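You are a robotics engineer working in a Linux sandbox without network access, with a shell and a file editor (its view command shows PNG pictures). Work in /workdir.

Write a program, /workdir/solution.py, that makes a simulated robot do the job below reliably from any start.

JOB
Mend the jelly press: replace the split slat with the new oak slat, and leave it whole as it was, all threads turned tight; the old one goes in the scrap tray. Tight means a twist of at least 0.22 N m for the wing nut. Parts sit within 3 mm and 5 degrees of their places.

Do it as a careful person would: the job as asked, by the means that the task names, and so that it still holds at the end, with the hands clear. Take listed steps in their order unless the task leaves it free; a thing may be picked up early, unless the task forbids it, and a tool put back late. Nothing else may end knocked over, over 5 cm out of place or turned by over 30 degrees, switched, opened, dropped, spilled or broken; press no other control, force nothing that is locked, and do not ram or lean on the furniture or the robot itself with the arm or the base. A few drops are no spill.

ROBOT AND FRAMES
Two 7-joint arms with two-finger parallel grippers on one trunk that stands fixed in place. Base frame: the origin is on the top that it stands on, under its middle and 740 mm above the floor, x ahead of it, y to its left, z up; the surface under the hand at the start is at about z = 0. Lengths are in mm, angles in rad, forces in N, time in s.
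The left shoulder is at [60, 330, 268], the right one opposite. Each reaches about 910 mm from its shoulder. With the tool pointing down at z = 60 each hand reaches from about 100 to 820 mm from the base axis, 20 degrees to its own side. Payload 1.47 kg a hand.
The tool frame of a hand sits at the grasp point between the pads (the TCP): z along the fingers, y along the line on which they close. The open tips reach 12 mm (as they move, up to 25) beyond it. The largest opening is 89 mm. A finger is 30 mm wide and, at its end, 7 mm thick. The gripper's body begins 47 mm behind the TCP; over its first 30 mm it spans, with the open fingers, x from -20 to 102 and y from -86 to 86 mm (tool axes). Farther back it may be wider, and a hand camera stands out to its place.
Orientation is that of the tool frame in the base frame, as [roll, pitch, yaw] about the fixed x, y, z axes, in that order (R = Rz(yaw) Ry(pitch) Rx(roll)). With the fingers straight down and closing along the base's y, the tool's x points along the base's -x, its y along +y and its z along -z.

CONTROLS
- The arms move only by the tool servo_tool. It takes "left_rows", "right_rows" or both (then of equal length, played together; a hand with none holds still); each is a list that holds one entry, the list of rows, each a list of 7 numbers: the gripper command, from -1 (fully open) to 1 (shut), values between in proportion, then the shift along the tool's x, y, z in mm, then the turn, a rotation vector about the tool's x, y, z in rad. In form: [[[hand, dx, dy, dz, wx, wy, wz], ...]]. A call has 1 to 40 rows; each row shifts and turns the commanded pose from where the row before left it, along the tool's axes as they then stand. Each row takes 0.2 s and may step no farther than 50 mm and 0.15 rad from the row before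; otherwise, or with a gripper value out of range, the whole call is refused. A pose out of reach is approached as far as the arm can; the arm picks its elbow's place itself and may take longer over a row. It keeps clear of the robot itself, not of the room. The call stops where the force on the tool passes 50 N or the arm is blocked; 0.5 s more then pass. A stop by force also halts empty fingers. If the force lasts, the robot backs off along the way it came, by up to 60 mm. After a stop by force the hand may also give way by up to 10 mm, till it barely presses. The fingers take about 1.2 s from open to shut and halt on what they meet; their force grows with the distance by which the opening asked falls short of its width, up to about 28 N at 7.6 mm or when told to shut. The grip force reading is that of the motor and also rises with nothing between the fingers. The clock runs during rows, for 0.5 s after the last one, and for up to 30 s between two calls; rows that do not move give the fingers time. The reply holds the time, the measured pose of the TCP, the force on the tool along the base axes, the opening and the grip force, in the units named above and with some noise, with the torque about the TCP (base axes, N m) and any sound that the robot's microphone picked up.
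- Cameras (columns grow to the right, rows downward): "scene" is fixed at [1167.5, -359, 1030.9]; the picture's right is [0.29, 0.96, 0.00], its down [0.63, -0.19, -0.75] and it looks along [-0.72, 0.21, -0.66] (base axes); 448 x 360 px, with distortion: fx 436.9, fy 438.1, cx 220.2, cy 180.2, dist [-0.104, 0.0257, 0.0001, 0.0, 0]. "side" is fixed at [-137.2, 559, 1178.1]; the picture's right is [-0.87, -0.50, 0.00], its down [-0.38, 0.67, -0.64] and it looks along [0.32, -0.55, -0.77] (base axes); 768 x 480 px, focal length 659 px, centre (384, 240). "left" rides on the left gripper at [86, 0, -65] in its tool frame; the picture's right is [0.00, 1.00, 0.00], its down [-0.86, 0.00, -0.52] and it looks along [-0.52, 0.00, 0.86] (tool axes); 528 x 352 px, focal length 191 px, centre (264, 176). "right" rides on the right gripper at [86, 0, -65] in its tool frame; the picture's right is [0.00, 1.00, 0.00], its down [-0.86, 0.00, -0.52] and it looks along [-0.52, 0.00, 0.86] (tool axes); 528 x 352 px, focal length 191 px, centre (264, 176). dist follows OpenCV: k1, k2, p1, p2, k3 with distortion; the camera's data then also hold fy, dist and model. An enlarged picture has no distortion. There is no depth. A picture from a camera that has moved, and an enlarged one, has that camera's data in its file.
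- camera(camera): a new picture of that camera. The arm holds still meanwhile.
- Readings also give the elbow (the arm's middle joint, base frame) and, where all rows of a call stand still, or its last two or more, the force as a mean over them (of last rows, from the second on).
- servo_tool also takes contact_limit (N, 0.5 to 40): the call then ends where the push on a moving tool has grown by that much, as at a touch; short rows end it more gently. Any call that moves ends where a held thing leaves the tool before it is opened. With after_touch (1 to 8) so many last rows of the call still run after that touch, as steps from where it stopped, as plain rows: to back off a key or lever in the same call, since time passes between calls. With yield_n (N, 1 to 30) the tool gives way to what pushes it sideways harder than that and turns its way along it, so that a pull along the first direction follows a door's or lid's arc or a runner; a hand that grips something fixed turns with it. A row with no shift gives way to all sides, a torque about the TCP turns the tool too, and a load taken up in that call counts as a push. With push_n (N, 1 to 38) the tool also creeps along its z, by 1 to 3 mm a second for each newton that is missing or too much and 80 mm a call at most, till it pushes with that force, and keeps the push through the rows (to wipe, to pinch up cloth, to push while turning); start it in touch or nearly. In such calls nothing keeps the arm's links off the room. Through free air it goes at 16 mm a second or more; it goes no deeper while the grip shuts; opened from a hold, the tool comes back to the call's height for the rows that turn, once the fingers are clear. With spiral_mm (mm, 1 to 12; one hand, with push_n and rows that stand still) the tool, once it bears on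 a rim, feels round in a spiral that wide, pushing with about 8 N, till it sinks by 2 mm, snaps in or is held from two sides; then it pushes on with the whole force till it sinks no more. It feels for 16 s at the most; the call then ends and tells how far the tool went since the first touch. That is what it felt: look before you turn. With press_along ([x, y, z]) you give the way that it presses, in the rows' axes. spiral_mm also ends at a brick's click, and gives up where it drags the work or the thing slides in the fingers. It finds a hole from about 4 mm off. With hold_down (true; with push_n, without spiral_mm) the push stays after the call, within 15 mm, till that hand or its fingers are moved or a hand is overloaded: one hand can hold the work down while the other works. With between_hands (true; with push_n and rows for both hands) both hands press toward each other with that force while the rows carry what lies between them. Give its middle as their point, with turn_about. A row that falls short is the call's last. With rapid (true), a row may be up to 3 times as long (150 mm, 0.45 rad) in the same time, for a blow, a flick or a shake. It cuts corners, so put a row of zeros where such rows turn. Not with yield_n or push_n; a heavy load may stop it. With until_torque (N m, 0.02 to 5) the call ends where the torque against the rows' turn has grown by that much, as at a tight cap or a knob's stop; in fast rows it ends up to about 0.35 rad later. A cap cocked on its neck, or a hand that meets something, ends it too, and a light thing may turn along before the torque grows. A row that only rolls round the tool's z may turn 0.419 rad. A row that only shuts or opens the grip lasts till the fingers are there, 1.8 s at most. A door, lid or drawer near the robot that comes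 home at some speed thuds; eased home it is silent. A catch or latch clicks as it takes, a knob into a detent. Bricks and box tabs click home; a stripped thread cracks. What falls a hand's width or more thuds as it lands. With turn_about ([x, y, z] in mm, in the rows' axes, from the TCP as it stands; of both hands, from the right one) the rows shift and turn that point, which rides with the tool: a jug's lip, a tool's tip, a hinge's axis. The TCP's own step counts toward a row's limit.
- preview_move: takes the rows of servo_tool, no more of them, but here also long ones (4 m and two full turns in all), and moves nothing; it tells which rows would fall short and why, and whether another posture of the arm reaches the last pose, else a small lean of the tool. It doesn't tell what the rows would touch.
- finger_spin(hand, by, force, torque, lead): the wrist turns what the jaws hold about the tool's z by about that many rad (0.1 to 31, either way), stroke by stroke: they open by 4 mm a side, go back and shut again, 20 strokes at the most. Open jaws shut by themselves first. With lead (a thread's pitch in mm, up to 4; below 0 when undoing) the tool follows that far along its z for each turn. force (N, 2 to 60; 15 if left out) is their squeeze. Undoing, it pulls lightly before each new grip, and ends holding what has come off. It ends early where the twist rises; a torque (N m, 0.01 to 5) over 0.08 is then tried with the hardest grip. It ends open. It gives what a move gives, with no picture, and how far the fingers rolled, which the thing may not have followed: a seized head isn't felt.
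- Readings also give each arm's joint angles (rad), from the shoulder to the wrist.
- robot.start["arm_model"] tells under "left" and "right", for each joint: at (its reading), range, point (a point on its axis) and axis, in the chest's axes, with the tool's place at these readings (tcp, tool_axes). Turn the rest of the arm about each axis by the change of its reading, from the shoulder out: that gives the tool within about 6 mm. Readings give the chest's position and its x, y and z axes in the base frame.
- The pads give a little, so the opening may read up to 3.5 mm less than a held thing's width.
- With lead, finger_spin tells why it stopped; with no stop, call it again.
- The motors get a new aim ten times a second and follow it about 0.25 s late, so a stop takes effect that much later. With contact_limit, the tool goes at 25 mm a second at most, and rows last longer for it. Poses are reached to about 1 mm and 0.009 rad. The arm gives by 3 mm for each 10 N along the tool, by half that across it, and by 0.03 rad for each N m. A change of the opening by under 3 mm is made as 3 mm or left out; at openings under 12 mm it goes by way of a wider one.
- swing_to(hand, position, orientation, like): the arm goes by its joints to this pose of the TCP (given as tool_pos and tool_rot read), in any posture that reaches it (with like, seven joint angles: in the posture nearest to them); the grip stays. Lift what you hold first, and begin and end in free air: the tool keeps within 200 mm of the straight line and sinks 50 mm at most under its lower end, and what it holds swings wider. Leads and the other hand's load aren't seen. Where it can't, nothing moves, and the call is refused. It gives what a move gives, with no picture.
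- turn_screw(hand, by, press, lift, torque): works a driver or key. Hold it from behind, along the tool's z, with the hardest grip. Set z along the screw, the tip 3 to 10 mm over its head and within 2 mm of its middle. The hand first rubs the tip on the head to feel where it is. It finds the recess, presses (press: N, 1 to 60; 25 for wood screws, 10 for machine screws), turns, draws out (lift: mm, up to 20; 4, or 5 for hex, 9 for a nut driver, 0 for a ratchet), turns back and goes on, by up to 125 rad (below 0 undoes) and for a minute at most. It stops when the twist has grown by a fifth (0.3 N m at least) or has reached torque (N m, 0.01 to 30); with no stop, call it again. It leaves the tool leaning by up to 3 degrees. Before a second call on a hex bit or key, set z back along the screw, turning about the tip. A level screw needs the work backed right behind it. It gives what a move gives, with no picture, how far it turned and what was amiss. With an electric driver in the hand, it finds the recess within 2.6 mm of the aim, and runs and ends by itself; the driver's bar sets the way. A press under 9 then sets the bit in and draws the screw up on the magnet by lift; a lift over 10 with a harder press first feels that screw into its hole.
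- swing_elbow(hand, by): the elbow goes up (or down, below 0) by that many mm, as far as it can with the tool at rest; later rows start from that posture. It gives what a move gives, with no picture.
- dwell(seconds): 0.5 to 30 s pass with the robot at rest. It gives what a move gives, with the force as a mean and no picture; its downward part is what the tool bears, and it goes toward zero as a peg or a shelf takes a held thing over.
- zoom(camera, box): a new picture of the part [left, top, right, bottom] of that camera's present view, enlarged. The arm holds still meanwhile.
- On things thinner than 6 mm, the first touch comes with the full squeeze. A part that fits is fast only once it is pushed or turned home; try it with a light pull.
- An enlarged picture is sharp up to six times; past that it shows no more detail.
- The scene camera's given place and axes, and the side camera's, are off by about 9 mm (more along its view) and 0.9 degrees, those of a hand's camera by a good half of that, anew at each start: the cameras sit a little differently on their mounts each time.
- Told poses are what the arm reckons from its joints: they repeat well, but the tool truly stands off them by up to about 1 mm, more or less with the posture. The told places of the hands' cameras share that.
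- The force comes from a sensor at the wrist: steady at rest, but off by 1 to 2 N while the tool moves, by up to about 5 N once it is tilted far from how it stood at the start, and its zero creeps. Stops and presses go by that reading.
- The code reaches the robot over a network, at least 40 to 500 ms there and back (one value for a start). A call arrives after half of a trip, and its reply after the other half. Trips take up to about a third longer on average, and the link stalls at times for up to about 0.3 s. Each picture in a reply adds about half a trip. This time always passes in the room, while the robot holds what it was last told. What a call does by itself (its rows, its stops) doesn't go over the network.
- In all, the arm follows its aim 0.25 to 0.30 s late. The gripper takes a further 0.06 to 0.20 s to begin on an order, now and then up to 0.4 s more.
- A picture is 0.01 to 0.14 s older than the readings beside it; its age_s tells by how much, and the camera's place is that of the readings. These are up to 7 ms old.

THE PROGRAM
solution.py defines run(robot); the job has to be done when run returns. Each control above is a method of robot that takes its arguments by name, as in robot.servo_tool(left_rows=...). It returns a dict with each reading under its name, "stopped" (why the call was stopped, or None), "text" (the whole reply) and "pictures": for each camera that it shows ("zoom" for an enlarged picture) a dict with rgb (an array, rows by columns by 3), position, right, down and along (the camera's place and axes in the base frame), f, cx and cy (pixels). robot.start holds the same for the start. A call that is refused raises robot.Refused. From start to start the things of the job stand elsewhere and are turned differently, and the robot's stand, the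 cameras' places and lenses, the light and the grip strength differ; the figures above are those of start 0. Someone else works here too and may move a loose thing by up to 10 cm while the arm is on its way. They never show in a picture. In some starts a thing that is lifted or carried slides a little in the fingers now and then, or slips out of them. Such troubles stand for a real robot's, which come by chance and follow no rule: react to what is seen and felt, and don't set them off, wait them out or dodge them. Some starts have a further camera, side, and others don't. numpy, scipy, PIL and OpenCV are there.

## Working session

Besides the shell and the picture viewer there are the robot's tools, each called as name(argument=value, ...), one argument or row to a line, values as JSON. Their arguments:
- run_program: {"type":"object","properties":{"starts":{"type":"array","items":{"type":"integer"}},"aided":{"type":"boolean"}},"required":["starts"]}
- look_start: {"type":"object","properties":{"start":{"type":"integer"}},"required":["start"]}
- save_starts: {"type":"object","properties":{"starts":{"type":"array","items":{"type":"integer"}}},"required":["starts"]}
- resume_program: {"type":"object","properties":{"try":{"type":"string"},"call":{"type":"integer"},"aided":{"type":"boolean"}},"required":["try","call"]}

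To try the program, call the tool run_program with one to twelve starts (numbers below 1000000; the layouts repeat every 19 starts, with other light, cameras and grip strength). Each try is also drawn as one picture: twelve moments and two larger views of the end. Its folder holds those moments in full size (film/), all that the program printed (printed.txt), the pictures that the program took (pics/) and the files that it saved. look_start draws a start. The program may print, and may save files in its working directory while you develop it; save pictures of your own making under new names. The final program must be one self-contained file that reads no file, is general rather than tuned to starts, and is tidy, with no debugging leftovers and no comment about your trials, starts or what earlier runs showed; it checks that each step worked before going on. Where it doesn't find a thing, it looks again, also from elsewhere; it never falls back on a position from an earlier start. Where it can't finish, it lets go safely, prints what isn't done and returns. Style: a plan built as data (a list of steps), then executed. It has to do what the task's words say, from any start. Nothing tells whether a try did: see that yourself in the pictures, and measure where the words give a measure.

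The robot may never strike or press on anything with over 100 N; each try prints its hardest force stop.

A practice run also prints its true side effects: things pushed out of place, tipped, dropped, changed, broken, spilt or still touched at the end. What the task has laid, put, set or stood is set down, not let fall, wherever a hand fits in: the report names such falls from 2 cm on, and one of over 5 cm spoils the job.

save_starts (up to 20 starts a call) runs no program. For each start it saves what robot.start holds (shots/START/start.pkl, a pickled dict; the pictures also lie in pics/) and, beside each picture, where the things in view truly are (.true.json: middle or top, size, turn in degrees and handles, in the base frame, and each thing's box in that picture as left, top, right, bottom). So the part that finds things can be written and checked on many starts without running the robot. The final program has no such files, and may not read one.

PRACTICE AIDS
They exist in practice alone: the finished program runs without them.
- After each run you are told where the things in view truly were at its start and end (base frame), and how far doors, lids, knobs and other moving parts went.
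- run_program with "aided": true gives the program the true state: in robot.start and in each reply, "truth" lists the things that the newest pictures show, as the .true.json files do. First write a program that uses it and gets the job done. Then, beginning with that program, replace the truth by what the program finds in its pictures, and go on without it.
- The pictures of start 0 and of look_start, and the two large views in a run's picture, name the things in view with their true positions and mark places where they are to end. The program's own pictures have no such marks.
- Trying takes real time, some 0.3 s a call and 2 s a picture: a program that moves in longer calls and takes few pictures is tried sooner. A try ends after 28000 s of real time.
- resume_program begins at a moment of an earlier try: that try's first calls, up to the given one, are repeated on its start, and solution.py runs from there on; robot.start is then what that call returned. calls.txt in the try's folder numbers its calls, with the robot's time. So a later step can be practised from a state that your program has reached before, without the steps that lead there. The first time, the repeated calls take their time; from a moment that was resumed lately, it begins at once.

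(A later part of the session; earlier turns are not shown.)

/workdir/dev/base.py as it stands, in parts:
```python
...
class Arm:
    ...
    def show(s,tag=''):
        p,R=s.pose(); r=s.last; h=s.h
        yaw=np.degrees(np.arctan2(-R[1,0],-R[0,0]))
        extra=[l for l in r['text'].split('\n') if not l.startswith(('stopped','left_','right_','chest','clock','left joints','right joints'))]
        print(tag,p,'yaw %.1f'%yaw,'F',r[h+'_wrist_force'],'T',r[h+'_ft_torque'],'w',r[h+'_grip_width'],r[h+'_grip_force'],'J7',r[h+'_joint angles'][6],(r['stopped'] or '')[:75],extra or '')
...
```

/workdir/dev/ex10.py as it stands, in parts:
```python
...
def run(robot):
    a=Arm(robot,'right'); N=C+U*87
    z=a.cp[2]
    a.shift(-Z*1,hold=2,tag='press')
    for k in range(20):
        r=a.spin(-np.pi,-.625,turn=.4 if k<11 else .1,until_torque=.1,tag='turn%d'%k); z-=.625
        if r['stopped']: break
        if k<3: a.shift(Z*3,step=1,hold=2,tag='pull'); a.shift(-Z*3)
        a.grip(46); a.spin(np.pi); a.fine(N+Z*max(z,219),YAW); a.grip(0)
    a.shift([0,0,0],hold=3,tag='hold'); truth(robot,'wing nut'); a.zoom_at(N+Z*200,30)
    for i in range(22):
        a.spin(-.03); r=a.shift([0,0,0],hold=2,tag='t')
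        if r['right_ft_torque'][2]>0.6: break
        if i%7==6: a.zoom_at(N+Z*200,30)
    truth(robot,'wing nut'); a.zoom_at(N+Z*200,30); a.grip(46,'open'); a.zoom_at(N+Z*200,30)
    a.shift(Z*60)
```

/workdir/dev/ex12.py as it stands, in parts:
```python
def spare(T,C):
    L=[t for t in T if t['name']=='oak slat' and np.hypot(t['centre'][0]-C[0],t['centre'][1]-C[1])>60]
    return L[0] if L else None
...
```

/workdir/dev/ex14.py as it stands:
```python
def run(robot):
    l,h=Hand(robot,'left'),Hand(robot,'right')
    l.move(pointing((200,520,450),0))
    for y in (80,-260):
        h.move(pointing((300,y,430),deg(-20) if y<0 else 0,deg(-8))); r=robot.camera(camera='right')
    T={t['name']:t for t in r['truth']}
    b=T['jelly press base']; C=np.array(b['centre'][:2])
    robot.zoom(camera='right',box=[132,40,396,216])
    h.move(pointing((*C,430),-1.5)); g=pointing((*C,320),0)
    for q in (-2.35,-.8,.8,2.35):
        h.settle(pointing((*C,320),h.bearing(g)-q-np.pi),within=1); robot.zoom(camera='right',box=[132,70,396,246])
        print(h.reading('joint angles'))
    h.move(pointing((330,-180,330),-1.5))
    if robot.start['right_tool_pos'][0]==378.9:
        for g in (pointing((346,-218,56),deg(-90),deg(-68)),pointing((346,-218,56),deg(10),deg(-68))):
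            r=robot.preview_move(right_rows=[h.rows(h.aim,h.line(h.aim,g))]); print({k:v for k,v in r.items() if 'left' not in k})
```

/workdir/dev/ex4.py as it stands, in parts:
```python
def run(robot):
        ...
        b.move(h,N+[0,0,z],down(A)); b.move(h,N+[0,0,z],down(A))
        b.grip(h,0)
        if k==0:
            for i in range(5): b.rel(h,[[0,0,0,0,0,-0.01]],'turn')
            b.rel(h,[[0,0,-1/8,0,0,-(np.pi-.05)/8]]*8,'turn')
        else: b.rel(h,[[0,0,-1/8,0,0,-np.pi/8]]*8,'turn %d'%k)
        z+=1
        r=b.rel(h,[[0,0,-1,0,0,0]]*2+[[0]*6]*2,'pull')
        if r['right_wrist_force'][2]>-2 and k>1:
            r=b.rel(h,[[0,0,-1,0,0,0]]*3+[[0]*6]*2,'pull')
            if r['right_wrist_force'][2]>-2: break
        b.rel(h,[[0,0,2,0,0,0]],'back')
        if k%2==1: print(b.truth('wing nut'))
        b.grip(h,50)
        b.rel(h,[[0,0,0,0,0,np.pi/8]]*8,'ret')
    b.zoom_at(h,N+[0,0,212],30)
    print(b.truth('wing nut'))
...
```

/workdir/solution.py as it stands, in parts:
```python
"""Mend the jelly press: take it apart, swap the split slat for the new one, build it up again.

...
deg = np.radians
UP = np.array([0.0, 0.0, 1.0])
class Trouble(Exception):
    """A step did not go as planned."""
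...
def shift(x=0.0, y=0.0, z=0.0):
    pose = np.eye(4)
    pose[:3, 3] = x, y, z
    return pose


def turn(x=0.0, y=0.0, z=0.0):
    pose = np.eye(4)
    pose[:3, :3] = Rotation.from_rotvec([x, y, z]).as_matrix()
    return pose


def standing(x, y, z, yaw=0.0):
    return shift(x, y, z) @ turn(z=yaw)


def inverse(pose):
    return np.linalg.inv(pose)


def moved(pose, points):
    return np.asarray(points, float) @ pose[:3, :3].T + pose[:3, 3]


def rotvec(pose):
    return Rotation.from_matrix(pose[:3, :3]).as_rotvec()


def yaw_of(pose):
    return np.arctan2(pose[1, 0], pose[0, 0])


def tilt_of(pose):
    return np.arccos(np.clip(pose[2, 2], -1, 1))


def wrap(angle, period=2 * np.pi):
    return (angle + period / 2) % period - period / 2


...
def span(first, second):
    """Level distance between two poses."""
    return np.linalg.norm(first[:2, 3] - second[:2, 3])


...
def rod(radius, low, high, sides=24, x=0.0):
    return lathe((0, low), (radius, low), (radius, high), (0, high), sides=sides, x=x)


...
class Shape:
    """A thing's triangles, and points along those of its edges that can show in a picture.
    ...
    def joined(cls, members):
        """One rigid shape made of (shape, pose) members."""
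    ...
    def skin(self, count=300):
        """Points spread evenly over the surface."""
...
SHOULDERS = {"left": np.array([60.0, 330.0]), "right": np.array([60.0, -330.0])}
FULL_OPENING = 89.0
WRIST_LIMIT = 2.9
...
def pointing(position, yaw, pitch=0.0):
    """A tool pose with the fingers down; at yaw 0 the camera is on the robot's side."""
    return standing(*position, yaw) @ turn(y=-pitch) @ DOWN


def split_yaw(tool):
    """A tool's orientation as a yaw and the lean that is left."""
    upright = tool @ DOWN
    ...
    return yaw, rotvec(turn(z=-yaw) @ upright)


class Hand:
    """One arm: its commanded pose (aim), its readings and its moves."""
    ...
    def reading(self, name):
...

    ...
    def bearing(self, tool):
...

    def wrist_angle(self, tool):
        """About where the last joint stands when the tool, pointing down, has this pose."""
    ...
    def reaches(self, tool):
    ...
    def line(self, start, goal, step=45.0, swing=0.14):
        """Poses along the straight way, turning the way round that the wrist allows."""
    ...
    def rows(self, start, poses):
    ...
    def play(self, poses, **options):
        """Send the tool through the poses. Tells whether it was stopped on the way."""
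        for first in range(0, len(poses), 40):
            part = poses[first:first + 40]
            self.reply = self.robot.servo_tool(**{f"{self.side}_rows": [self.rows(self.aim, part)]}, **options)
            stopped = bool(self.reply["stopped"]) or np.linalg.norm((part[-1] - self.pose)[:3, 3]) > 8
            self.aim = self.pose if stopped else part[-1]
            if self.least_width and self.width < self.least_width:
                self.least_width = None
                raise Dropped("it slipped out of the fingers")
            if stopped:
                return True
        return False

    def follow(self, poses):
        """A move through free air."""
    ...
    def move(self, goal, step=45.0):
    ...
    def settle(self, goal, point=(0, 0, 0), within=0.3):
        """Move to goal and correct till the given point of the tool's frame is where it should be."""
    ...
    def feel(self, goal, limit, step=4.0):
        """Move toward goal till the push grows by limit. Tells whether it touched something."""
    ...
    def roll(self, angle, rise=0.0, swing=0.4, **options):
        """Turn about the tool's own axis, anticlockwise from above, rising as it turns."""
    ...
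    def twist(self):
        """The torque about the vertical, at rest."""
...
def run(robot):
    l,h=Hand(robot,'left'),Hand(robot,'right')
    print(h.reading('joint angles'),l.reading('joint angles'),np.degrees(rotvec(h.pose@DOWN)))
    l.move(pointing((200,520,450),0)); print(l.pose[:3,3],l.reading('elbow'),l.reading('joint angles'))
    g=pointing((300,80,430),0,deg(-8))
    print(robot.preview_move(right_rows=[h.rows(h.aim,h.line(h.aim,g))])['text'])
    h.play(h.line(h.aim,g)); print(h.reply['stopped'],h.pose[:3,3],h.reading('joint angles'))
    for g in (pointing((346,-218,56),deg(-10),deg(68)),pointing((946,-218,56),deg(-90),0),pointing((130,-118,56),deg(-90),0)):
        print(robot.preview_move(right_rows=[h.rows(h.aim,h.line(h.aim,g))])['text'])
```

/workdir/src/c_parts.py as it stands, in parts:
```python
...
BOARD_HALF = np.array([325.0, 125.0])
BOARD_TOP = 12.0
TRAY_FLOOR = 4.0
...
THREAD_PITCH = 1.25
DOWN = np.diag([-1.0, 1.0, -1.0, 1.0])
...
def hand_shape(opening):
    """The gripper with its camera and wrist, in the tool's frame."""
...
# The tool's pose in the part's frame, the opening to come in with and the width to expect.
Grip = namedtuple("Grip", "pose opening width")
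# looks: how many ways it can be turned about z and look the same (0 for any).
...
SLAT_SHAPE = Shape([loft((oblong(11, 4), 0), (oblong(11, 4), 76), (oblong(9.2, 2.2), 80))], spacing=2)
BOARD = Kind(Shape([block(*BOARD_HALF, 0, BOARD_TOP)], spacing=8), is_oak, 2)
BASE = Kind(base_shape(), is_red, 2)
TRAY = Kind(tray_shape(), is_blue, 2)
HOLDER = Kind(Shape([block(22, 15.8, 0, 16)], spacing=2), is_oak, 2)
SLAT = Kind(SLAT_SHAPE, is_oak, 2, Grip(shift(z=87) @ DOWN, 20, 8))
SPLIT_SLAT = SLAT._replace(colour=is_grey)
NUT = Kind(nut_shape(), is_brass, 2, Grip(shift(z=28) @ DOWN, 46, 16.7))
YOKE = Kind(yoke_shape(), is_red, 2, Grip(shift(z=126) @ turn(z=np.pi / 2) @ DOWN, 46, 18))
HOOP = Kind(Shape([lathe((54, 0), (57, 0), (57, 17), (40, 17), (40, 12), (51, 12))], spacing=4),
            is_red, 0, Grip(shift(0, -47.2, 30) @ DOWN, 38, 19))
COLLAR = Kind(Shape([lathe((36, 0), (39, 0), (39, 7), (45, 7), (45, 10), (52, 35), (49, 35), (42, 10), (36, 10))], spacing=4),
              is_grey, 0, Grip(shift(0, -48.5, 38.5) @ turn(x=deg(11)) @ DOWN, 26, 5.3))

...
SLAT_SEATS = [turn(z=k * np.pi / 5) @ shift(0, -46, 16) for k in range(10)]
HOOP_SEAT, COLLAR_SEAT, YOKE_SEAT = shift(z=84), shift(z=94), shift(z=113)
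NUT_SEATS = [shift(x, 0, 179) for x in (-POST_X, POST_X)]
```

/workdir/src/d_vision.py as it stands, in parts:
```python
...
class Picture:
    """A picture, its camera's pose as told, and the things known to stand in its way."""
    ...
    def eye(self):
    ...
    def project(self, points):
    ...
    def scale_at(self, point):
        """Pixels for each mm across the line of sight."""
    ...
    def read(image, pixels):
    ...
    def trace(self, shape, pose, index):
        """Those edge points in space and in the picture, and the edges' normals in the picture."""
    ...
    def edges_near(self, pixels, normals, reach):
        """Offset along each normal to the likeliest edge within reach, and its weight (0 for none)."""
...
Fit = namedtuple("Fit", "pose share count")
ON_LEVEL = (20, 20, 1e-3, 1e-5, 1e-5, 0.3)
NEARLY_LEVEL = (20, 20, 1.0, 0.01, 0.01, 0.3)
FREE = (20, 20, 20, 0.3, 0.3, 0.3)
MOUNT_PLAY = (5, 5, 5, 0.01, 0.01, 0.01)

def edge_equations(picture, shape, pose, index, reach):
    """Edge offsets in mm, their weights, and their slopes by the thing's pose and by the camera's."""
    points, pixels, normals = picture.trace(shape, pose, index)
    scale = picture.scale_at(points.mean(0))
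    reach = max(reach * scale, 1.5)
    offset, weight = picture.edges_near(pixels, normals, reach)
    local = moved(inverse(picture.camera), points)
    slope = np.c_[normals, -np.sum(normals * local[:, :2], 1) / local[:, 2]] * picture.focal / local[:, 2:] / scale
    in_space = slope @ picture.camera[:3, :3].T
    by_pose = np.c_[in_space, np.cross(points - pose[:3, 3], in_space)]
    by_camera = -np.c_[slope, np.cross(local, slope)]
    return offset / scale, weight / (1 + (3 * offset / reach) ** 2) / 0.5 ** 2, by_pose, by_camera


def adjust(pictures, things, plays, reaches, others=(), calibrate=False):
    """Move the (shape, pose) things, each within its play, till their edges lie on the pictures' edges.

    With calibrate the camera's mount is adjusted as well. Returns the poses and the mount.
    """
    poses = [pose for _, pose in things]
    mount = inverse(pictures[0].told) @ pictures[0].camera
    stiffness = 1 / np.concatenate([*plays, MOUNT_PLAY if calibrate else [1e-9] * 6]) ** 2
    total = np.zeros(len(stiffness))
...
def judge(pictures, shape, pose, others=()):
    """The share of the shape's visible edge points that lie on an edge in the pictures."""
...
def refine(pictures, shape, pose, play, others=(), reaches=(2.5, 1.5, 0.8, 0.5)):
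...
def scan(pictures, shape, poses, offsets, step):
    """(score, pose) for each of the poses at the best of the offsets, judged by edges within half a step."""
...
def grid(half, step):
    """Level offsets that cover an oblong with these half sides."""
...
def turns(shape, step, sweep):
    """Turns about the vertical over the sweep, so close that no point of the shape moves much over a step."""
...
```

View /workdir/pics/a.png

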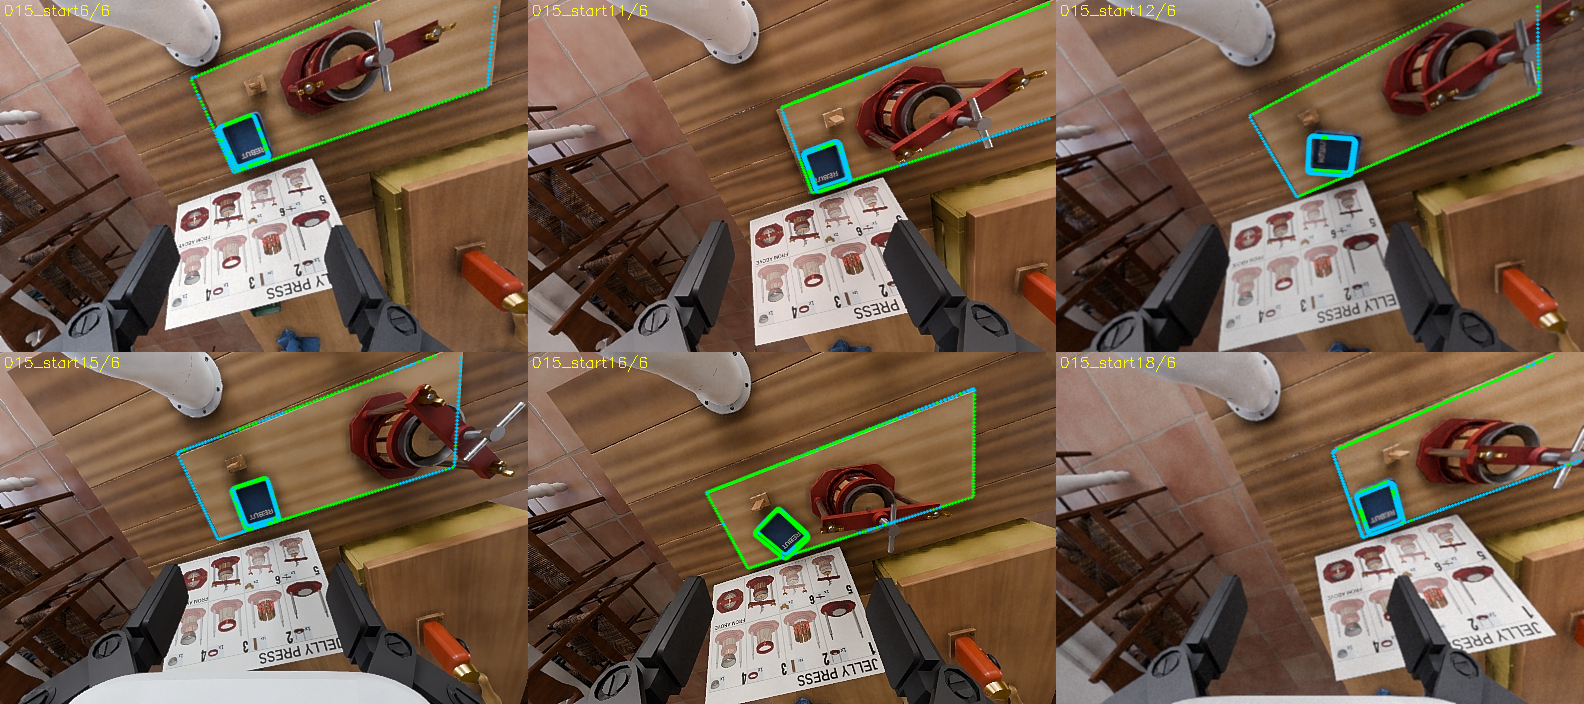

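```bash
cd /workdir; python - <<'E'
s=open('src/d_vision.py').read()
s=s.replace('''    return offset / scale, weight / (1 + (3 * offset / reach) ** 2) / 0.5 ** 2, by_pose, by_camera
''','''    noise = max(0.2, 0.5 / scale) * np.sqrt(max(1, len(index) / 100))
    return offset / scale, weight / (1 + (3 * offset / reach) ** 2) / noise ** 2, by_pose, by_camera
''')
s=s.replace('''ON_LEVEL = (20, 20, 1e-3, 1e-5, 1e-5, 0.3)
NEARLY_LEVEL = (20, 20, 1.0, 0.01, 0.01, 0.3)
FREE = (20, 20, 20, 0.3, 0.3, 0.3)
''','''# A play tells how far a thing may be off: along x, y, z and about them.
ON_LEVEL = (20, 20, 1e-3, 1e-5, 1e-5, 0.3)
NEARLY_LEVEL = (20, 20, 0.7, 0.003, 0.003, 0.3)
FREE = (20, 20, 20, 0.3, 0.3, 0.3)
''')
open('src/d_vision.py','w').write(s)
E
cat > src/f_scene.py <<'E'
# ---------------------------------------------------------------- what is where

class Thing:
    """A thing of the job. It stands free or rides on a carrier: the press base or the hand."""

    def __init__(self, name, kind):
        self.name, self.kind = name, kind
        self.carrier = self.local = None

    @property
    def pose(self):
        return self.local if self.carrier is None else self.carrier.pose @ self.local

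    @property
    def points(self):
        return moved(self.pose, self.kind.shape.points)

    def put(self, pose, carrier=None):
        self.carrier = carrier
        self.local = pose if carrier is None else inverse(carrier.pose) @ pose

    def likenesses(self):
        """The turns about its own z that leave it looking the same."""
        count = self.kind.looks or 24
        return [turn(z=wrap(2 * np.pi * k / count)) for k in range(count)]


class Scene:
    def __init__(self):
        self.board, self.base = Thing("board", BOARD), Thing("press", BASE)
        self.tray, self.holder = Thing("scrap tray", TRAY), Thing("slat holder", HOLDER)
        self.yoke, self.collar, self.hoop = Thing("yoke", YOKE), Thing("collar", COLLAR), Thing("hoop", HOOP)
        self.nuts = [Thing("first wing nut", NUT), Thing("second wing nut", NUT)]
        self.slats = [Thing("slat", SLAT) for _ in SLAT_SEATS]
        self.new_slat, self.split_slat = Thing("new slat", SLAT), Thing("split slat", SPLIT_SLAT)
        self.seats = dict(zip([self.yoke, self.collar, self.hoop, *self.nuts, *self.slats],
                              [YOKE_SEAT, COLLAR_SEAT, HOOP_SEAT, *NUT_SEATS, *SLAT_SEATS]))
        for thing, seat in self.seats.items():
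            thing.carrier, thing.local = self.base, seat
        self.things = [self.base, self.tray, self.holder, self.new_slat, self.split_slat, *self.seats]

    def body(self, thing):
        """The thing's shape together with all that rides on it."""
        riders = [(rider.kind.shape, rider.local) for rider in self.things if rider.carrier is thing]
        return Shape.joined([(thing.kind.shape, np.eye(4)), *riders])

    def apart_from(self, *things):
        """(shape, pose) of all other things whose place is known."""
        return [(other.kind.shape, other.pose) for other in self.things
                if other not in things and other.carrier not in things and other.local is not None
                and (other.carrier is not self.base or self.base.local is not None)]

    def beyond_board(self, points):
        """How far the points lie outside the board's edge; below 0 on the board."""
        return (np.abs(moved(inverse(self.board.pose), points)[..., :2]) - BOARD_HALF).max(-1)

    def ground(self, points):
        return np.where(self.beyond_board(points) < 0, BOARD_TOP, 0.0)


class Relief:
    """The height of whatever stands on the table, widened by a margin."""

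    CELL, CORNER, CELLS = 2.0, np.array([-150.0, -850.0]), (500, 800)

    def __init__(self, scene, solids, margin):
        heights = np.zeros(self.CELLS, np.float32)
        robot = [(Shape([], [rod(85, 0, 330, 12)]), shift(*place)) for place in (*SHOULDERS.values(), (0, 0))]
        triangles = np.concatenate([moved(pose, shape.triangles)
                                    for shape, pose in [(BOARD.shape, scene.board.pose), *robot, *solids]])
        triangles = triangles[np.cross(triangles[:, 1] - triangles[:, 0], triangles[:, 2] - triangles[:, 0])[:, 2] > 0]
        tops = triangles[..., 2].max(1)
        corners = np.round((triangles[..., :2] - self.CORNER) / self.CELL)[..., ::-1].astype(np.int32)
        for k in np.argsort(tops):
            cv2.fillConvexPoly(heights, corners[k], float(tops[k]))
        # The instruction stand and the furniture rise behind the board.
        behind = self.CORNER[0] + self.CELL * np.arange(self.CELLS[0]) - scene.board.points[:, 0].max() - 15
        heights = np.maximum(heights, np.clip(1.8 * behind, 0, 260).astype(np.float32)[:, None])
        width = 2 * int(margin / self.CELL) + 1
        self.heights = cv2.dilate(heights, cv2.getStructuringElement(cv2.MORPH_ELLIPSE, (width, width)))

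    def under(self, points):
        cells = np.clip(np.round((points[..., :2] - self.CORNER) / self.CELL), 0, np.array(self.CELLS) - 1).astype(int)
        return self.heights[cells[..., 0], cells[..., 1]]

    def headroom(self, points):
        """The least height of the points above what stands under them."""
        return (points[..., 2] - self.under(points)).min(-1)


class Eyes:
    """The hand's camera."""

    def __init__(self, robot, hand):
        self.robot, self.hand = robot, hand
        self.mount = np.eye(4)
        self.view = Picture(robot.start["pictures"][hand.side], self.mount)
        self.bracket = inverse(hand.pose) @ self.view.told

    def picture(self, points=None, margin=10.0):
        """The whole view, or the part of it that shows the points, enlarged."""
        if points is None:
            data = self.robot.camera(camera=self.hand.side)["pictures"][self.hand.side]
        else:
            view = self.view
            view.camera = self.hand.pose @ self.bracket @ self.mount
            pixels = np.clip(view.project(points), 0, view.size)
            low, high = pixels.min(0), pixels.max(0)
            share = (high - low + 2 * margin * view.scale_at(points.mean(0))) / view.size
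            half = view.size / 2 * np.clip(share.max(), 1 / 6, 0.99)
            centre = np.clip((low + high) / 2, half, view.size - half)
            box = [int(round(side)) for side in (*(centre - half), *(centre + half))]
            data = self.robot.zoom(camera=self.hand.side, box=box)["pictures"]["zoom"]
        return Picture(data, self.mount, [(hand_shape(self.hand.width), self.hand.pose)])


E
cat > src/g_job.py <<'E'
# ---------------------------------------------------------------- the job

GOOD_FIT = 0.45
TRIES = 5
TIGHT = 0.36


def raised(pose, height):
    return shift(z=height) @ pose


class Job:
    def __init__(self, robot):
        self.robot = robot
        self.hand, self.idle_hand = Hand(robot, "right"), Hand(robot, "left")
        self.eyes = Eyes(robot, self.hand)
        self.scene = Scene()
        self.reserved = []
        self.slat_seat = None

    @property
    def held(self):
        return next((thing for thing in self.scene.things if thing.carrier is self.hand), None)

    # ------------------------------------------------------------ getting about

    def relief(self, margin, *without):
        return Relief(self.scene, self.scene.apart_from(self.hand, *without), margin)

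    def moving_points(self, opening=None):
        """Points on the hand and on what it holds, in the tool's frame."""
        shape = hand_shape(self.hand.width if opening is None else opening)
        points = [np.unique(shape.triangles.reshape(-1, 3), axis=0), shape.skin(200)]
        if self.held:
            points.append(moved(self.held.local, self.held.kind.shape.skin(200)))
        return np.concatenate(points)

    def travel(self, goal):
        """Rise, cross above whatever is in the way, and come down to goal."""
        hand = self.hand
        start = hand.aim
        if span(start, goal) > 5 or np.linalg.norm(rotvec(inverse(start) @ goal)) > 0.05:
            relief, points = self.relief(14), self.moving_points()
            level = max(start[2, 3], goal[2, 3],
                        *(pose[2, 3] + 14 - relief.headroom(moved(pose, points)) for pose in hand.line(start, goal, 10)))
            corners = [raised(start, level - start[2, 3]), raised(goal, level - goal[2, 3])]
            corners.append(raised(goal, min(level - goal[2, 3], 20 if self.held else 60)))
            hand.follow([pose for a, b in zip([start, *corners], corners) for pose in hand.line(a, b)])
        if hand.aim[2, 3] > goal[2, 3] + 1 and hand.feel(goal, 8, 5.0):
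            raise Trouble("something stood in the way")
        hand.settle(goal, within=0.7)

    def lower(self, goal, limit=3.0, step=1.0):
        """Feel toward goal till something bears the hand twice at the same height. Tells whether it does."""
        for _ in range(4):
            height = self.hand.pose[2, 3]
            if not self.hand.feel(goal, limit, step):
                return False
            if height - self.hand.pose[2, 3] < 1.0:
                break
        return True

    # ------------------------------------------------------------ finding things

    def fit_near(self, thing, pictures, play, reach=12.0):
        """Fit the thing, with what rides on it, near where it is thought to be."""
        shape, others = self.scene.body(thing), self.scene.apart_from(thing)
        play = play if thing.kind.looks else (*play[:5], 1e-6)
        fit = best_fit(pictures, shape, [(0, thing.pose)], play, 2.0, others, thing.kind.colour)
        if fit.share < 0.62:
            step = reach / 6
            poses = [thing.pose @ way for way in turns(shape, step, 1.0 if thing.kind.looks else 0)]
            found = scan(pictures, shape, poses, grid(reach, step), step)
            fit = max(fit, best_fit(pictures, shape, found, play, step, others, thing.kind.colour, 3), key=lambda f: f.share)
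        return fit

    def spot(self, thing, pictures, play=NEARLY_LEVEL):
        """Update the thing's pose from the pictures. Tells whether it was seen."""
        fit = self.fit_near(thing, pictures, play)
        if fit.share >= GOOD_FIT:
            thing.put(fit.pose, thing.carrier)
        return fit.share >= GOOD_FIT

    def overview(self, round_):
        """Two pictures that cover the table, taken from other places in each round."""
        pictures = []
        for x, y in ([(300, 80), (300, -260)], [(380, -120), (340, 220)], [(260, -60), (360, -380)])[round_ % 3]:
            self.hand.move(raised(self.hand.aim, max(0, 400 - self.hand.aim[2, 3])))
            self.hand.move(pointing((x, y, 430), self.hand.bearing(shift(x, y)) - 0.7, deg(-8)))
            pictures.append(self.eyes.picture())
        return pictures

    def search(self, thing, pictures, places, step, shape=None):
        """The best fit of the upright thing anywhere within 70 mm of the places."""
        scene, shape, found = self.scene, shape or self.scene.body(thing), []
        for place in places:
            offsets = grid(70, step)
            offsets[:, 2] = scene.ground(place + offsets) - scene.ground(place)
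            pose = shift(*place[:2], scene.ground(place))
            seen = [picture.read(picture.rgb, picture.project(pose[:3, 3] + offsets + 15 * UP)[None])[0] for picture in pictures]
            if np.count_nonzero(thing.kind.colour(np.concatenate(seen))) > 3:
                ways = turns(shape, step, np.pi if thing.kind.looks else 0)
                found += scan(pictures, shape, [pose @ way for way in ways], offsets, step)
        return best_fit(pictures, shape, found, ON_LEVEL, step, scene.apart_from(thing), thing.kind.colour)

    def board_places(self, margin=0.0):
        return moved(self.scene.board.pose, grid(BOARD_HALF + margin - 20, 130))

    def survey(self):
        scene = self.scene
        self.idle_hand.move(pointing((260, 520, 450), 0))
        self.hand.grip(FULL_OPENING)
        for round_ in range(3):
            pictures = self.overview(round_)
            ways = [standing(320, -30, 0, -np.pi / 2) @ way for way in turns(BOARD.shape, 12, np.pi / 2)]
            board = best_fit(pictures, BOARD.shape, scan(pictures, BOARD.shape, ways, grid((150, 220), 12), 12), ON_LEVEL, 12)
            scene.board.put(board.pose)
            press = self.search(scene.base, pictures, self.board_places(), 10)
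            if min(board.share, press.share) > 0.25:
                scene.base.put(standing(*press.pose[:3, 3], wrap(yaw_of(press.pose) + np.pi / 2, np.pi) - np.pi / 2))
                if self.calibrate(pictures):
                    scene.board.put(refine(pictures, BOARD.shape, board.pose, ON_LEVEL, scene.apart_from(), (16, 10, 6, 3, 2, 1)).pose)
                    self.spot_anywhere(scene.tray, pictures)
                    return
            scene.base.put(None)
        raise Trouble("the press was not found")

    def calibrate(self, overview):
        """Find the camera's true mount from views of the press all round. Tells whether they agree."""
        base, hand = self.scene.base, self.hand
        press, pictures, fits = self.scene.body(base), [], []
        over = shift(*base.pose[:2, 3], 320)
        for wrist in (-2.35, -0.8, 0.8, 2.35):
            self.travel(pointing(over[:3, 3], hand.bearing(over) - wrist - np.pi))
            picture = self.eyes.picture(moved(base.pose, press.points), 15)
            found = scan([picture], press, [base.pose @ way for way in turns(press, 3, 0.25)], grid(30, 3), 3)
            pictures.append(picture)
            fits.append(best_fit([picture], press, found, (20, 20, 8, 1e-5, 1e-5, 0.3), 3, tries=2).pose)
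        # Each view puts the press off by the camera's shift, as that camera is turned.
        slopes = np.vstack([*(np.c_[np.eye(3), -picture.camera[:3, :3]] for picture in pictures), [0, 0, 1, 0, 0, 0]])
        solution = np.linalg.lstsq(slopes, np.r_[np.ravel([pose[:3, 3] for pose in fits]), BOARD_TOP], rcond=None)[0]
        for picture in pictures + overview:
            picture.camera = picture.told @ self.eyes.mount @ shift(*solution[3:])
        guess = standing(*solution[:3], np.median([yaw_of(pose) for pose in fits]))
        (pose,), mount = adjust(pictures + overview, [(press, guess)], [(20, 20, 1e-3, 0.005, 0.005, 0.3)],
                                (3, 2, 1.5, 1, 0.7, 0.5), calibrate=True)
        agree = min(judge([picture], press, pose).share for picture in pictures) > GOOD_FIT
        if agree:
            self.eyes.mount = mount
            base.put(pose)
        return agree

    def spot_anywhere(self, thing, pictures=()):
        """Look for a big free-standing thing over the whole table."""
        for round_ in range(3):
            fit = self.search(thing, pictures or self.overview(round_), self.board_places(130), 8)
            if fit.share > 0.4:
                return thing.put(fit.pose)
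            pictures = ()
        raise Trouble(f"the {thing.name} was not found")

    def find_new_slat(self):
        scene = self.scene
        both = Shape.joined([(SLAT_SHAPE, np.eye(4)), (HOLDER.shape, np.eye(4))])
        best = Fit(None, 0.0, 0)
        for round_ in range(3):
            for along in (170, -170):
                middle = moved(scene.board.pose, [along, 0, 0])
                over = shift(*middle[:2], 330)
                self.travel(pointing(over[:3, 3], self.hand.bearing(over) - 1.2 - 1.5 * round_))
                places = moved(scene.board.pose, grid((130, 70), 130) + [along, 0, 0])
                picture = self.eyes.picture(np.concatenate([places + offset for offset in grid(50, 50)]))
                best = max(best, self.search(scene.new_slat, [picture], places, 3, both), key=lambda fit: fit.share)
                if best.share > 0.55:
                    break
            if best.share > 0.4:
                scene.new_slat.put(best.pose)
                scene.holder.put(best.pose)
                return
        raise Trouble("the new slat was not found")

    def find_split_slat(self):
        """The split slat is the grey one among the oak ones."""
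        scene = self.scene
        for round_ in range(3):
            over = raised(scene.base.pose, 280)
            self.travel(pointing(over[:3, 3], yaw_of(over) + np.pi / 2 * (1 - round_) - 0.3))
            picture = self.eyes.picture(np.concatenate([slat.points for slat in scene.slats]), 30)
            if not self.spot(scene.base, [picture]):
                self.spot_anywhere(scene.base)
                continue
            colours = [picture.colours(SLAT_SHAPE, slat.pose, scene.apart_from(slat)) for slat in scene.slats]
            warmth = [np.median((rgb[:, 0] + 5) / (rgb[:, 2] + 5)) if len(rgb) else np.inf for rgb in colours]
            greyest, second = np.argsort(warmth)[:2]
            if warmth[greyest] < 0.85 * warmth[second]:
                slat = scene.slats.pop(greyest)
                scene.things.remove(slat)
                scene.seats[scene.new_slat] = scene.seats.pop(slat)
                scene.split_slat.put(slat.pose, scene.base)
                return
        raise Trouble("no slat looked split")

    # ------------------------------------------------------------ taking things

    def best_way(self, thing, pose, grip):
        """Of the poses in which the thing looks as it does at pose, the one that suits the hand best."""
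        relief, points = self.relief(4, thing), self.moving_points(thing.kind.grip.opening)
        points = points[points[:, 2] < -30] if self.scene.base.pose[2, 3] + 10 < pose[2, 3] else points

        def cost(way):
            tool = pose @ way @ grip
            return (np.linalg.norm(rotvec(way)) + 50 * (not self.hand.reaches(tool))
                    + max(0, -relief.headroom(moved(tool, points))))
        return pose @ min(thing.likenesses(), key=cost)

    def locate(self, thing):
        """Bring the open hand over the thing and see exactly how it stands."""
        grip = thing.kind.grip
        self.hand.grip(grip.opening)
        for _ in range(TRIES):
            thing.put(self.best_way(thing, thing.pose, grip.pose), thing.carrier)
            tool = thing.pose @ grip.pose
            self.travel(raised(tool, thing.points[:, 2].max() + 50 - tool[2, 3]))
            expected = thing.pose
            if not self.spot(thing, [self.eyes.picture(thing.points)]):
                self.find_again(thing)
            elif span(expected, thing.pose) < 4 and abs(wrap(yaw_of(expected) - yaw_of(thing.pose))) < 0.5:
                return
        raise Trouble(f"the {thing.name} was not found")

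    def find_again(self, thing):
        if thing.carrier is self.scene.base:
            self.spot_anywhere(self.scene.base)
        elif thing is self.scene.new_slat:
            self.find_new_slat()
        else:
            self.spot_anywhere(thing)

    def close_in(self, thing, tool):
        """From above the thing, bring the open fingers round it."""
        clear = max(thing.points[:, 2].max() + 30 - tool[2, 3], 5)
        self.hand.settle(tool @ shift(z=-clear))
        if self.hand.feel(tool, 5, 3.0):
            self.hand.move(tool @ shift(z=-clear))
            raise Trouble(f"the fingers met something beside the {thing.name}")

    def squeeze(self, thing):
        hand = self.hand
        hand.grip(0)
        if abs(hand.width - thing.kind.grip.width) > 2.5:
            hand.grip(thing.kind.grip.opening)
            raise Trouble(f"the fingers missed the {thing.name}")

    def hold(self, thing):
        thing.put(thing.pose, self.hand)
        self.hand.least_width = 2.0

    def take(self, thing):
        self.locate(thing)
        self.close_in(thing, thing.pose @ thing.kind.grip.pose)
        self.squeeze(thing)
        self.hold(thing)
        for _ in range(3):
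            if not self.hand.feel(raised(self.hand.aim, 28), 15):
                return
        self.release(thing)
        raise Trouble(f"the {thing.name} would not come out")

    def release(self, thing, carrier=None):
        hand = self.hand
        thing.put(thing.pose, carrier)
        hand.grip(hand.width + 6)
        hand.grip(thing.kind.grip.opening)
        hand.move(hand.aim @ shift(z=-30), 10)

    # ------------------------------------------------------------ putting things down

    def parking_place(self, thing):
        """The nearest pose on the board or beside it where thing and hand have room and the ground is flat."""
        scene = self.scene
        relief = Relief(scene, scene.apart_from(self.hand) + self.reserved, 22)
        outline = thing.kind.shape.skin(200)
        foot = np.linalg.norm(outline[outline[:, 2] < 3, :2], axis=1).max()
        places = moved(scene.board.pose, grid(BOARD_HALF + 170 - foot, 12))
        places[:, 2] = scene.ground(places)
        places = places[np.abs(scene.beyond_board(places)) > foot + 12]
        cost = np.linalg.norm(places[:, :2] - thing.pose[:2, 3], axis=1) + 40 * (scene.beyond_board(places) > 0)
        points = moved(inverse(thing.local), self.moving_points(thing.kind.grip.opening))
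        options = []
        for angle in np.arange(-6, 6) * np.pi / 6:
            way = turn(z=yaw_of(thing.pose) + angle)
            cloud = moved(way, points) + places[:, None]
            roomy = relief.under(cloud) <= np.maximum(cloud[..., 2] - 10, places[:, None, 2] + 1)
            options += [(cost[k] + 25 * abs(angle), shift(*places[k]) @ way) for k in np.flatnonzero(roomy.all(1))]
        for _, pose in sorted(options, key=lambda option: option[0]):
            tool = pose @ inverse(thing.local)
            if self.hand.reaches(tool) and abs(self.hand.wrist_angle(tool)) < 2.4 and tool[0, 3] > 160 and tool[1, 3] < 400:
                return pose
        raise Trouble(f"there is no room for the {thing.name}")

    def park(self, thing):
        pose = self.parking_place(thing)
        tool = pose @ inverse(thing.local)
        self.travel(raised(tool, 18))
        if not self.lower(raised(tool, -5), step=1.5):
            raise Trouble(f"nothing bore the {thing.name}")
        thing.put(pose, self.hand)
        self.release(thing)
        thing.put(pose)

    def tray_poses(self):
        """Tool poses that lay a slat, held by its top, into the tray: the best first."""
        tray, relief = self.scene.tray, self.relief(6, self.scene.tray)
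        points = hand_shape(24).skin(300)
        options = []
        for angle in np.arange(24) * np.pi / 12:
            slat = tray.pose @ turn(z=angle) @ shift(-35, 0, TRAY_FLOOR + 10) @ turn(y=deg(68))
            tool = slat @ SLAT.grip.pose
            heading = np.arctan2(tool[1, 2], tool[0, 2]) - self.hand.bearing(tool)
            cost = abs(wrap(heading - 0.7)) + abs(np.sin(angle)) + max(0, 4 - relief.headroom(moved(tool, points)))
            options.append((cost, tool))
        return [tool for cost, tool in sorted(options, key=lambda option: option[0]) if cost < 6]

    def scrap(self, slat):
        scene, hand = self.scene, self.hand
        over = raised(scene.tray.pose, 230)
        self.travel(pointing(over[:3, 3] + [0, 0, 0], hand.bearing(over) - np.pi + 1.2))
        if not self.spot(scene.tray, [self.eyes.picture(scene.tray.points, 40)]):
            self.spot_anywhere(scene.tray)
        for tool in self.tray_poses():
            high = raised(tool, 150)
            path = hand.line(hand.aim, high) + hand.line(high, tool)
            if "short" not in self.robot.preview_move(right_rows=[hand.rows(hand.aim, path)[:40]])["text"]:
                break
        else:
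            raise Trouble("the hand cannot get into the tray")
        self.travel(raised(tool, 15))
        if not self.lower(raised(tool, -10)):
            raise Trouble("the tray's floor was not felt")
        slat.put(slat.pose)
        hand.grip(13)
        hand.grip(24)
        hand.move(raised(hand.aim, 140), 20)
        self.travel(pointing(over[:3, 3], split_yaw(hand.aim)[0]))
        self.reserved = []

    def measure_held(self, thing):
        """See how the thing sits in the fingers now."""
        picture = self.eyes.picture(thing.points, 15)
        shape, others = thing.kind.shape, self.scene.apart_from(thing)
        found = [scan([picture], shape, [thing.pose], np.outer(np.arange(-16, 4), UP), 1.0)[0], (0, thing.pose)]
        if thing.kind.looks:
            found += scan([picture], shape, [thing.pose @ way for way in turns(shape, 1.5, 0.9)], np.outer(np.arange(-16, 4), UP), 1.5)
        play = thing.kind.grip.play
        fit = best_fit([picture], shape, found, play, 1.5, others, tries=3)
        if fit.share >= GOOD_FIT:
            thing.put(fit.pose, self.hand)

    def sight_press(self):
        base = self.scene.base
        for _ in range(3):
            if self.spot(base, [self.eyes.picture(base.points)]):
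                return True
            return False

    def insert(self, thing, seat, depth, slack):
        """Bring the held thing down into its seat, which it enters by depth; slack is the play it has there."""
        scene, hand = self.scene, self.hand
        seat = inverse(scene.base.pose) @ self.best_way(thing, scene.base.pose @ seat, inverse(thing.local))

        def tool(height, offset=(0, 0, 0)):
            return scene.base.pose @ seat @ shift(*offset) @ shift(z=height) @ inverse(thing.local)

        def height():
            return (inverse(scene.base.pose @ seat) @ thing.pose)[2, 3]

        self.travel(tool(thing.kind.grip.hover))
        if not self.sight_press():
            self.spot_anywhere(scene.base)
            raise Trouble("the press had been moved")
        self.measure_held(thing)
        hand.settle(tool(thing.kind.grip.hover), thing.local[:3, 3])
        offsets = sorted(grid(3 * slack, slack), key=np.linalg.norm)
        for count, offset in enumerate(offsets[:25]):
            if hand.feel(tool(depth + 2.5, offset), 4, 3.0) and count == 0:
                self.measure_held(thing)
            hand.settle(tool(depth + 2.5, offset), thing.local[:3, 3], 0.2)
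            self.lower(tool(-4, offset))
            if 1.5 < height() < depth - 2:
                self.measure_held(thing)
                if height() > 1.5:
                    self.lower(tool(-4, offset), 8)
            if height() < 1.5:
                return
        hand.move(tool(thing.kind.grip.hover))
        raise Trouble(f"the {thing.name} would not go into its place")

    def refit(self, thing):
        scene = self.scene
        grip = thing.kind.grip
        self.insert(thing, scene.seats[thing], grip.depth, grip.slack)
        self.release(thing, scene.base)
        self.check_seated(thing)

    def check_seated(self, thing):
        scene = self.scene
        self.hand.move(raised(self.hand.aim, 25))
        picture = self.eyes.picture(np.concatenate([thing.points, scene.base.points]))
        fit = self.fit_near(thing, [picture], FREE)
        if fit.share >= GOOD_FIT:
            thing.put(fit.pose, scene.base)

    # ------------------------------------------------------------ the wing nuts

    def stroke_start(self, nut, way):
        """The tool pose that grips the nut and leaves the wrist room for half a turn that way (1 undoes)."""
        tool = nut.pose @ NUT.grip.pose
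        middle = wrap(self.hand.wrist_angle(tool) - way * np.pi / 2, np.pi)
        wrist = np.clip(middle, np.pi / 2 - WRIST_LIMIT, WRIST_LIMIT - np.pi / 2) + way * np.pi / 2
        return tool @ turn(z=wrist - self.hand.wrist_angle(tool))

    def unscrew(self, nut):
        hand, base = self.hand, self.scene.base
        self.locate(nut)
        tool = self.stroke_start(nut, 1)
        self.travel(raised(tool, hand.aim[2, 3] - tool[2, 3]))
        self.close_in(nut, tool)
        for _ in range(24):
            hand.settle(tool)
            self.squeeze(nut)
            if hand.roll(np.pi, THREAD_PITCH / 2):
                raise Trouble(f"the {nut.name} would not turn")
            tool = raised(tool, THREAD_PITCH / 2)
            nut.put(raised(nut.pose, THREAD_PITCH / 2), base)
            end = hand.aim
            if nut.local[2, 3] > self.scene.seats[nut][2, 3] + 4 and not hand.feel(raised(end, 4), 3, 1.0):
                nut.put(hand.pose @ inverse(NUT.grip.pose))
                self.hold(nut)
                hand.move(raised(hand.aim, 12), 6)
                return
            hand.move(end)
            hand.grip(NUT.grip.opening)
            hand.roll(-np.pi)
        raise Trouble(f"the {nut.name} did not come off")

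    def screw_on(self, nut):
        hand, scene = self.hand, self.scene
        stud = scene.base.pose @ scene.seats[nut] @ shift(z=8)
        start = pointing(stud[:3, 3], hand.bearing(stud) - np.pi + np.pi / 2)
        seat = scene.seats[nut] @ shift(z=8) @ turn(z=wrap(yaw_of(start @ nut.local) - yaw_of(stud)))
        self.insert(nut, seat, 6, 0.8)
        hand.move(raised(hand.aim, -0.6))
        hand.roll(-np.pi, -THREAD_PITCH / 2, 0.25)
        nut.put(nut.pose, scene.base)
        hand.grip(NUT.grip.opening)
        nut.local = scene.seats[nut] @ shift(z=8 - THREAD_PITCH / 2) @ turn(z=yaw_of(nut.local))

    def tighten(self, nut):
        hand, base = self.hand, self.scene.base
        self.locate(nut)
        tool = self.stroke_start(nut, -1)
        self.travel(raised(tool, hand.aim[2, 3] - tool[2, 3]))
        self.close_in(nut, tool)
        for _ in range(24):
            hand.settle(tool)
            zero = hand.twist()
            self.squeeze(nut)
            if hand.roll(-np.pi, -THREAD_PITCH / 2, 0.2, until_torque=0.15):
                while hand.twist() - zero < TIGHT and hand.reading("joint angles")[6] < WRIST_LIMIT + 0.08:
                    hand.roll(-0.06)
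                if hand.twist() - zero > TIGHT - 0.04:
                    nut.put(nut.pose @ turn(z=yaw_of(hand.pose @ DOWN) - yaw_of(nut.pose)), base)
                    self.release(nut, base)
                    return
            tool = raised(tool, -THREAD_PITCH / 2)
            nut.put(raised(nut.pose, -THREAD_PITCH / 2), base)
            hand.grip(NUT.grip.opening)
            hand.roll(hand.reading("joint angles")[6] - hand.wrist_angle(tool))
        raise Trouble(f"the {nut.name} did not come tight")

    # ------------------------------------------------------------ steps

    def bring(self, thing, fetch, deliver):
        """Fetch the thing and deliver it, starting over where something goes wrong."""
        for attempt in range(TRIES):
            try:
                if self.held is not thing:
                    fetch(thing)
                return deliver(thing)
            except Trouble as trouble:
                print(f"{thing.name}: {trouble}")
                raise
        raise Trouble("too many attempts")

    def reserve_tray(self):
        self.reserved = [(hand_shape(24), tool) for tool in self.tray_poses()[:1]]

    def withdraw(self):
        self.hand.move(raised(self.hand.aim, max(0, 380 - self.hand.aim[2, 3])))


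def plan(job):
    scene = job.scene
    first, second = scene.nuts
    return [
        ("look over the table", job.survey),
        ("find the new slat", job.find_new_slat),
        ("keep the way into the tray free", job.reserve_tray),
        ("take off the first wing nut", job.bring, first, job.unscrew, job.park),
        ("take off the second wing nut", job.bring, second, job.unscrew, job.park),
        ("take off the yoke", job.bring, scene.yoke, job.take, job.park),
        ("take off the collar", job.bring, scene.collar, job.take, job.park),
        ("take off the hoop", job.bring, scene.hoop, job.take, job.park),
        ("find the split slat", job.find_split_slat),
        ("lay the split slat in the scrap tray", job.bring, scene.split_slat, job.take, job.scrap),
        ("put in the new slat", job.bring, scene.new_slat, job.take, job.refit),
        ("put the hoop back", job.bring, scene.hoop, job.take, job.refit),
        ("put the collar back", job.bring, scene.collar, job.take, job.refit),
        ("put the yoke back", job.bring, scene.yoke, job.take, job.refit),
        ("start the second wing nut", job.bring, second, job.take, job.screw_on),
        ("tighten the second wing nut", job.tighten, second),
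        ("start the first wing nut", job.bring, first, job.take, job.screw_on),
        ("tighten the first wing nut", job.tighten, first),
    ]


def run(robot):
    job = Job(robot)
    steps = plan(job)
    for index, (name, action, *arguments) in enumerate(steps):
        try:
            action(*arguments)
        except (Trouble, robot.Refused) as trouble:
            print(f"Stopped: {trouble}. Not done: " + "; ".join(step[0] for step in steps[index:]))
            break
    job.withdraw()
E
python - <<'E'
s=open('/workdir/src/c_parts.py').read()
s=s.replace('''Grip = namedtuple("Grip", "pose opening width")''','''Grip = namedtuple("Grip", "pose opening width play hover depth slack")''')
s=s.replace("DOWN, 20, 8))","DOWN, 20, 8, (0.5, 0.5, 5, 0.003, 0.003, 0.01), 90, 20, 0.6))")
s=s.replace("DOWN, 46, 16.7))","DOWN, 46, 16.7, (2, 2, 5, 0.03, 0.03, 0.3), 30, 6, 0.8))")
s=s.replace("DOWN, 46, 18))","DOWN, 46, 18, (3, 3, 5, 0.03, 0.03, 0.3), 42, 26, 1.2))")
s=s.replace("DOWN, 38, 19))","DOWN, 38, 19, (3, 3, 5, 0.05, 0.05, 1e-6), 32, 12, 1.5))")
s=s.replace("DOWN, 26, 5.3))","DOWN, 26, 5.3, (3, 3, 5, 0.05, 0.05, 1e-6), 28, 7, 1.2))")
open('/workdir/src/c_parts.py','w').write(s)
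E
cat > dev/z_debug.py <<'E'


# ---- development hooks
import time as _time, pickle as _pickle, sys as _sys
np.set_printoptions(precision=2,suppress=True,linewidth=250)
_log=open('log.txt','w'); _N=[0]; _J=[None]
def LOG(*a):
    print('%4d'%_N[0],*a,file=_log); _log.flush()
def _pp(T): return '%s y%.2f t%.2f'%(T[:3,3],np.degrees(yaw_of(T)),np.degrees(tilt_of(T)))
class _Robot:
    def __init__(s,r): s._r=r; s.start=r.start; s.Refused=r.Refused; s.truth=r.start.get('truth')
    def __getattr__(s,n):
        f=getattr(s._r,n)
        def call(**k):
            _N[0]+=1; r=f(**k)
            if r.get('truth'): s.truth=r['truth']
            if n=='servo_tool' and 'right_rows' in k:
                o={a:b for a,b in k.items() if 'rows' not in a}; rows=k['right_rows'][0]
                extra=[l for l in r['text'].split('\n') if not l.startswith(('stopped','left_','right_','chest','clock','left joints','right joints','head'))]
                LOG('   t%.0f'%r['clock'],'n%d'%len(rows),'g%.2f'%rows[0][0],np.array(r['right_tool_pos']),'J7 %.2f'%r['right_joint angles'][6],'F',r['right_wrist_force'],'Tz',r['right_ft_torque'][2],'w',r['right_grip_width'],o or '',(r['stopped'] or '')[:90],extra or '')
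            elif n=='preview_move': LOG('   preview',r['text'][:200])
            return r
        return call
def _draw(pictures,shape,pose,others,tag):
    for i,p in enumerate(pictures[:2]):
        im=np.clip(p.rgb,0,255).astype(np.uint8).copy(); idx=p.outline(shape,pose,others,700)
        if len(idx):
            pts,px,nr=p.trace(shape,pose,idx); w=p.edges_near(px,nr,max(.4*p.scale_at(pts.mean(0)),1))[1]
            for q,ww in zip(px,w): cv2.circle(im,tuple(np.round(q*16).astype(int)),12,(0,255,0) if ww else (0,200,255),-1,cv2.LINE_AA,4)
        cv2.putText(im,'%d %s'%(_N[0],tag),(3,15),0,.5,(255,255,0),1)
        cv2.imwrite('fit_%04d_%d.jpg'%(_N[0],i),im[...,::-1])
_best_fit=best_fit
def best_fit(pictures,shape,found,play,step,others=(),colour=None,tries=6):
    t=_time.time(); f=_best_fit(pictures,shape,found,play,step,others,colour,tries)
    fr=_sys._getframe(1); th=fr.f_locals.get('thing'); tag='%s %s %.2f'%(fr.f_code.co_name,th.name if th else '',f.share)
    d=f.pose[:3,3]-th.pose[:3,3] if th and th.local is not None else ''
    LOG('FIT',tag,f.count,_pp(f.pose),'d',d,'%.1fs'%(_time.time()-t))
    if f.count: _draw(pictures,shape,f.pose,others,tag)
    return f
def _state(job):
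    sc=job.scene; objs=[sc.board,*sc.things]
    return dict(mount=job.eyes.mount,bracket=job.eyes.bracket,vf=(job.eyes.view.focal,job.eyes.view.centre),things=[(t.name,'hand' if t.carrier is job.hand else 'base' if t.carrier else None,t.local,sc.seats.get(t)) for t in objs],opening=job.hand.opening,aim=job.hand.aim)
_plan=plan
def plan(job):
    _J[0]=job; out=[]
    for i,(name,action,*args) in enumerate(_plan(job)):
        def step(*a,i=i,name=name,action=action):
            LOG('=== STEP',i,name); _pickle.dump((i,_state(job)),open('state_%02d_call%d.pkl'%(i,_N[0]),'wb'))
            action(*a)
            if job.robot.truth:
                for t in job.robot.truth:
                    if 'centre' in t and (t['name']!='oak slat' or t['tilt']): LOG('      TRUE',t['name'],t['centre'],t['yaw'],'tilt',t['tilt'])
        out.append((name,step,*args))
    return out
_run=run
def run(robot):
    _run(_Robot(robot)); LOG('=== END')
E
cat > build.sh <<'E'
#!/bin/bash
cd /workdir; cat src/[a-y]_*.py "$@" > solution.py; python -c "import solution"
E
chmod +x build.sh; ./build.sh dev/z_debug.py; rm -f log.txt
```

```text
(no output)
```

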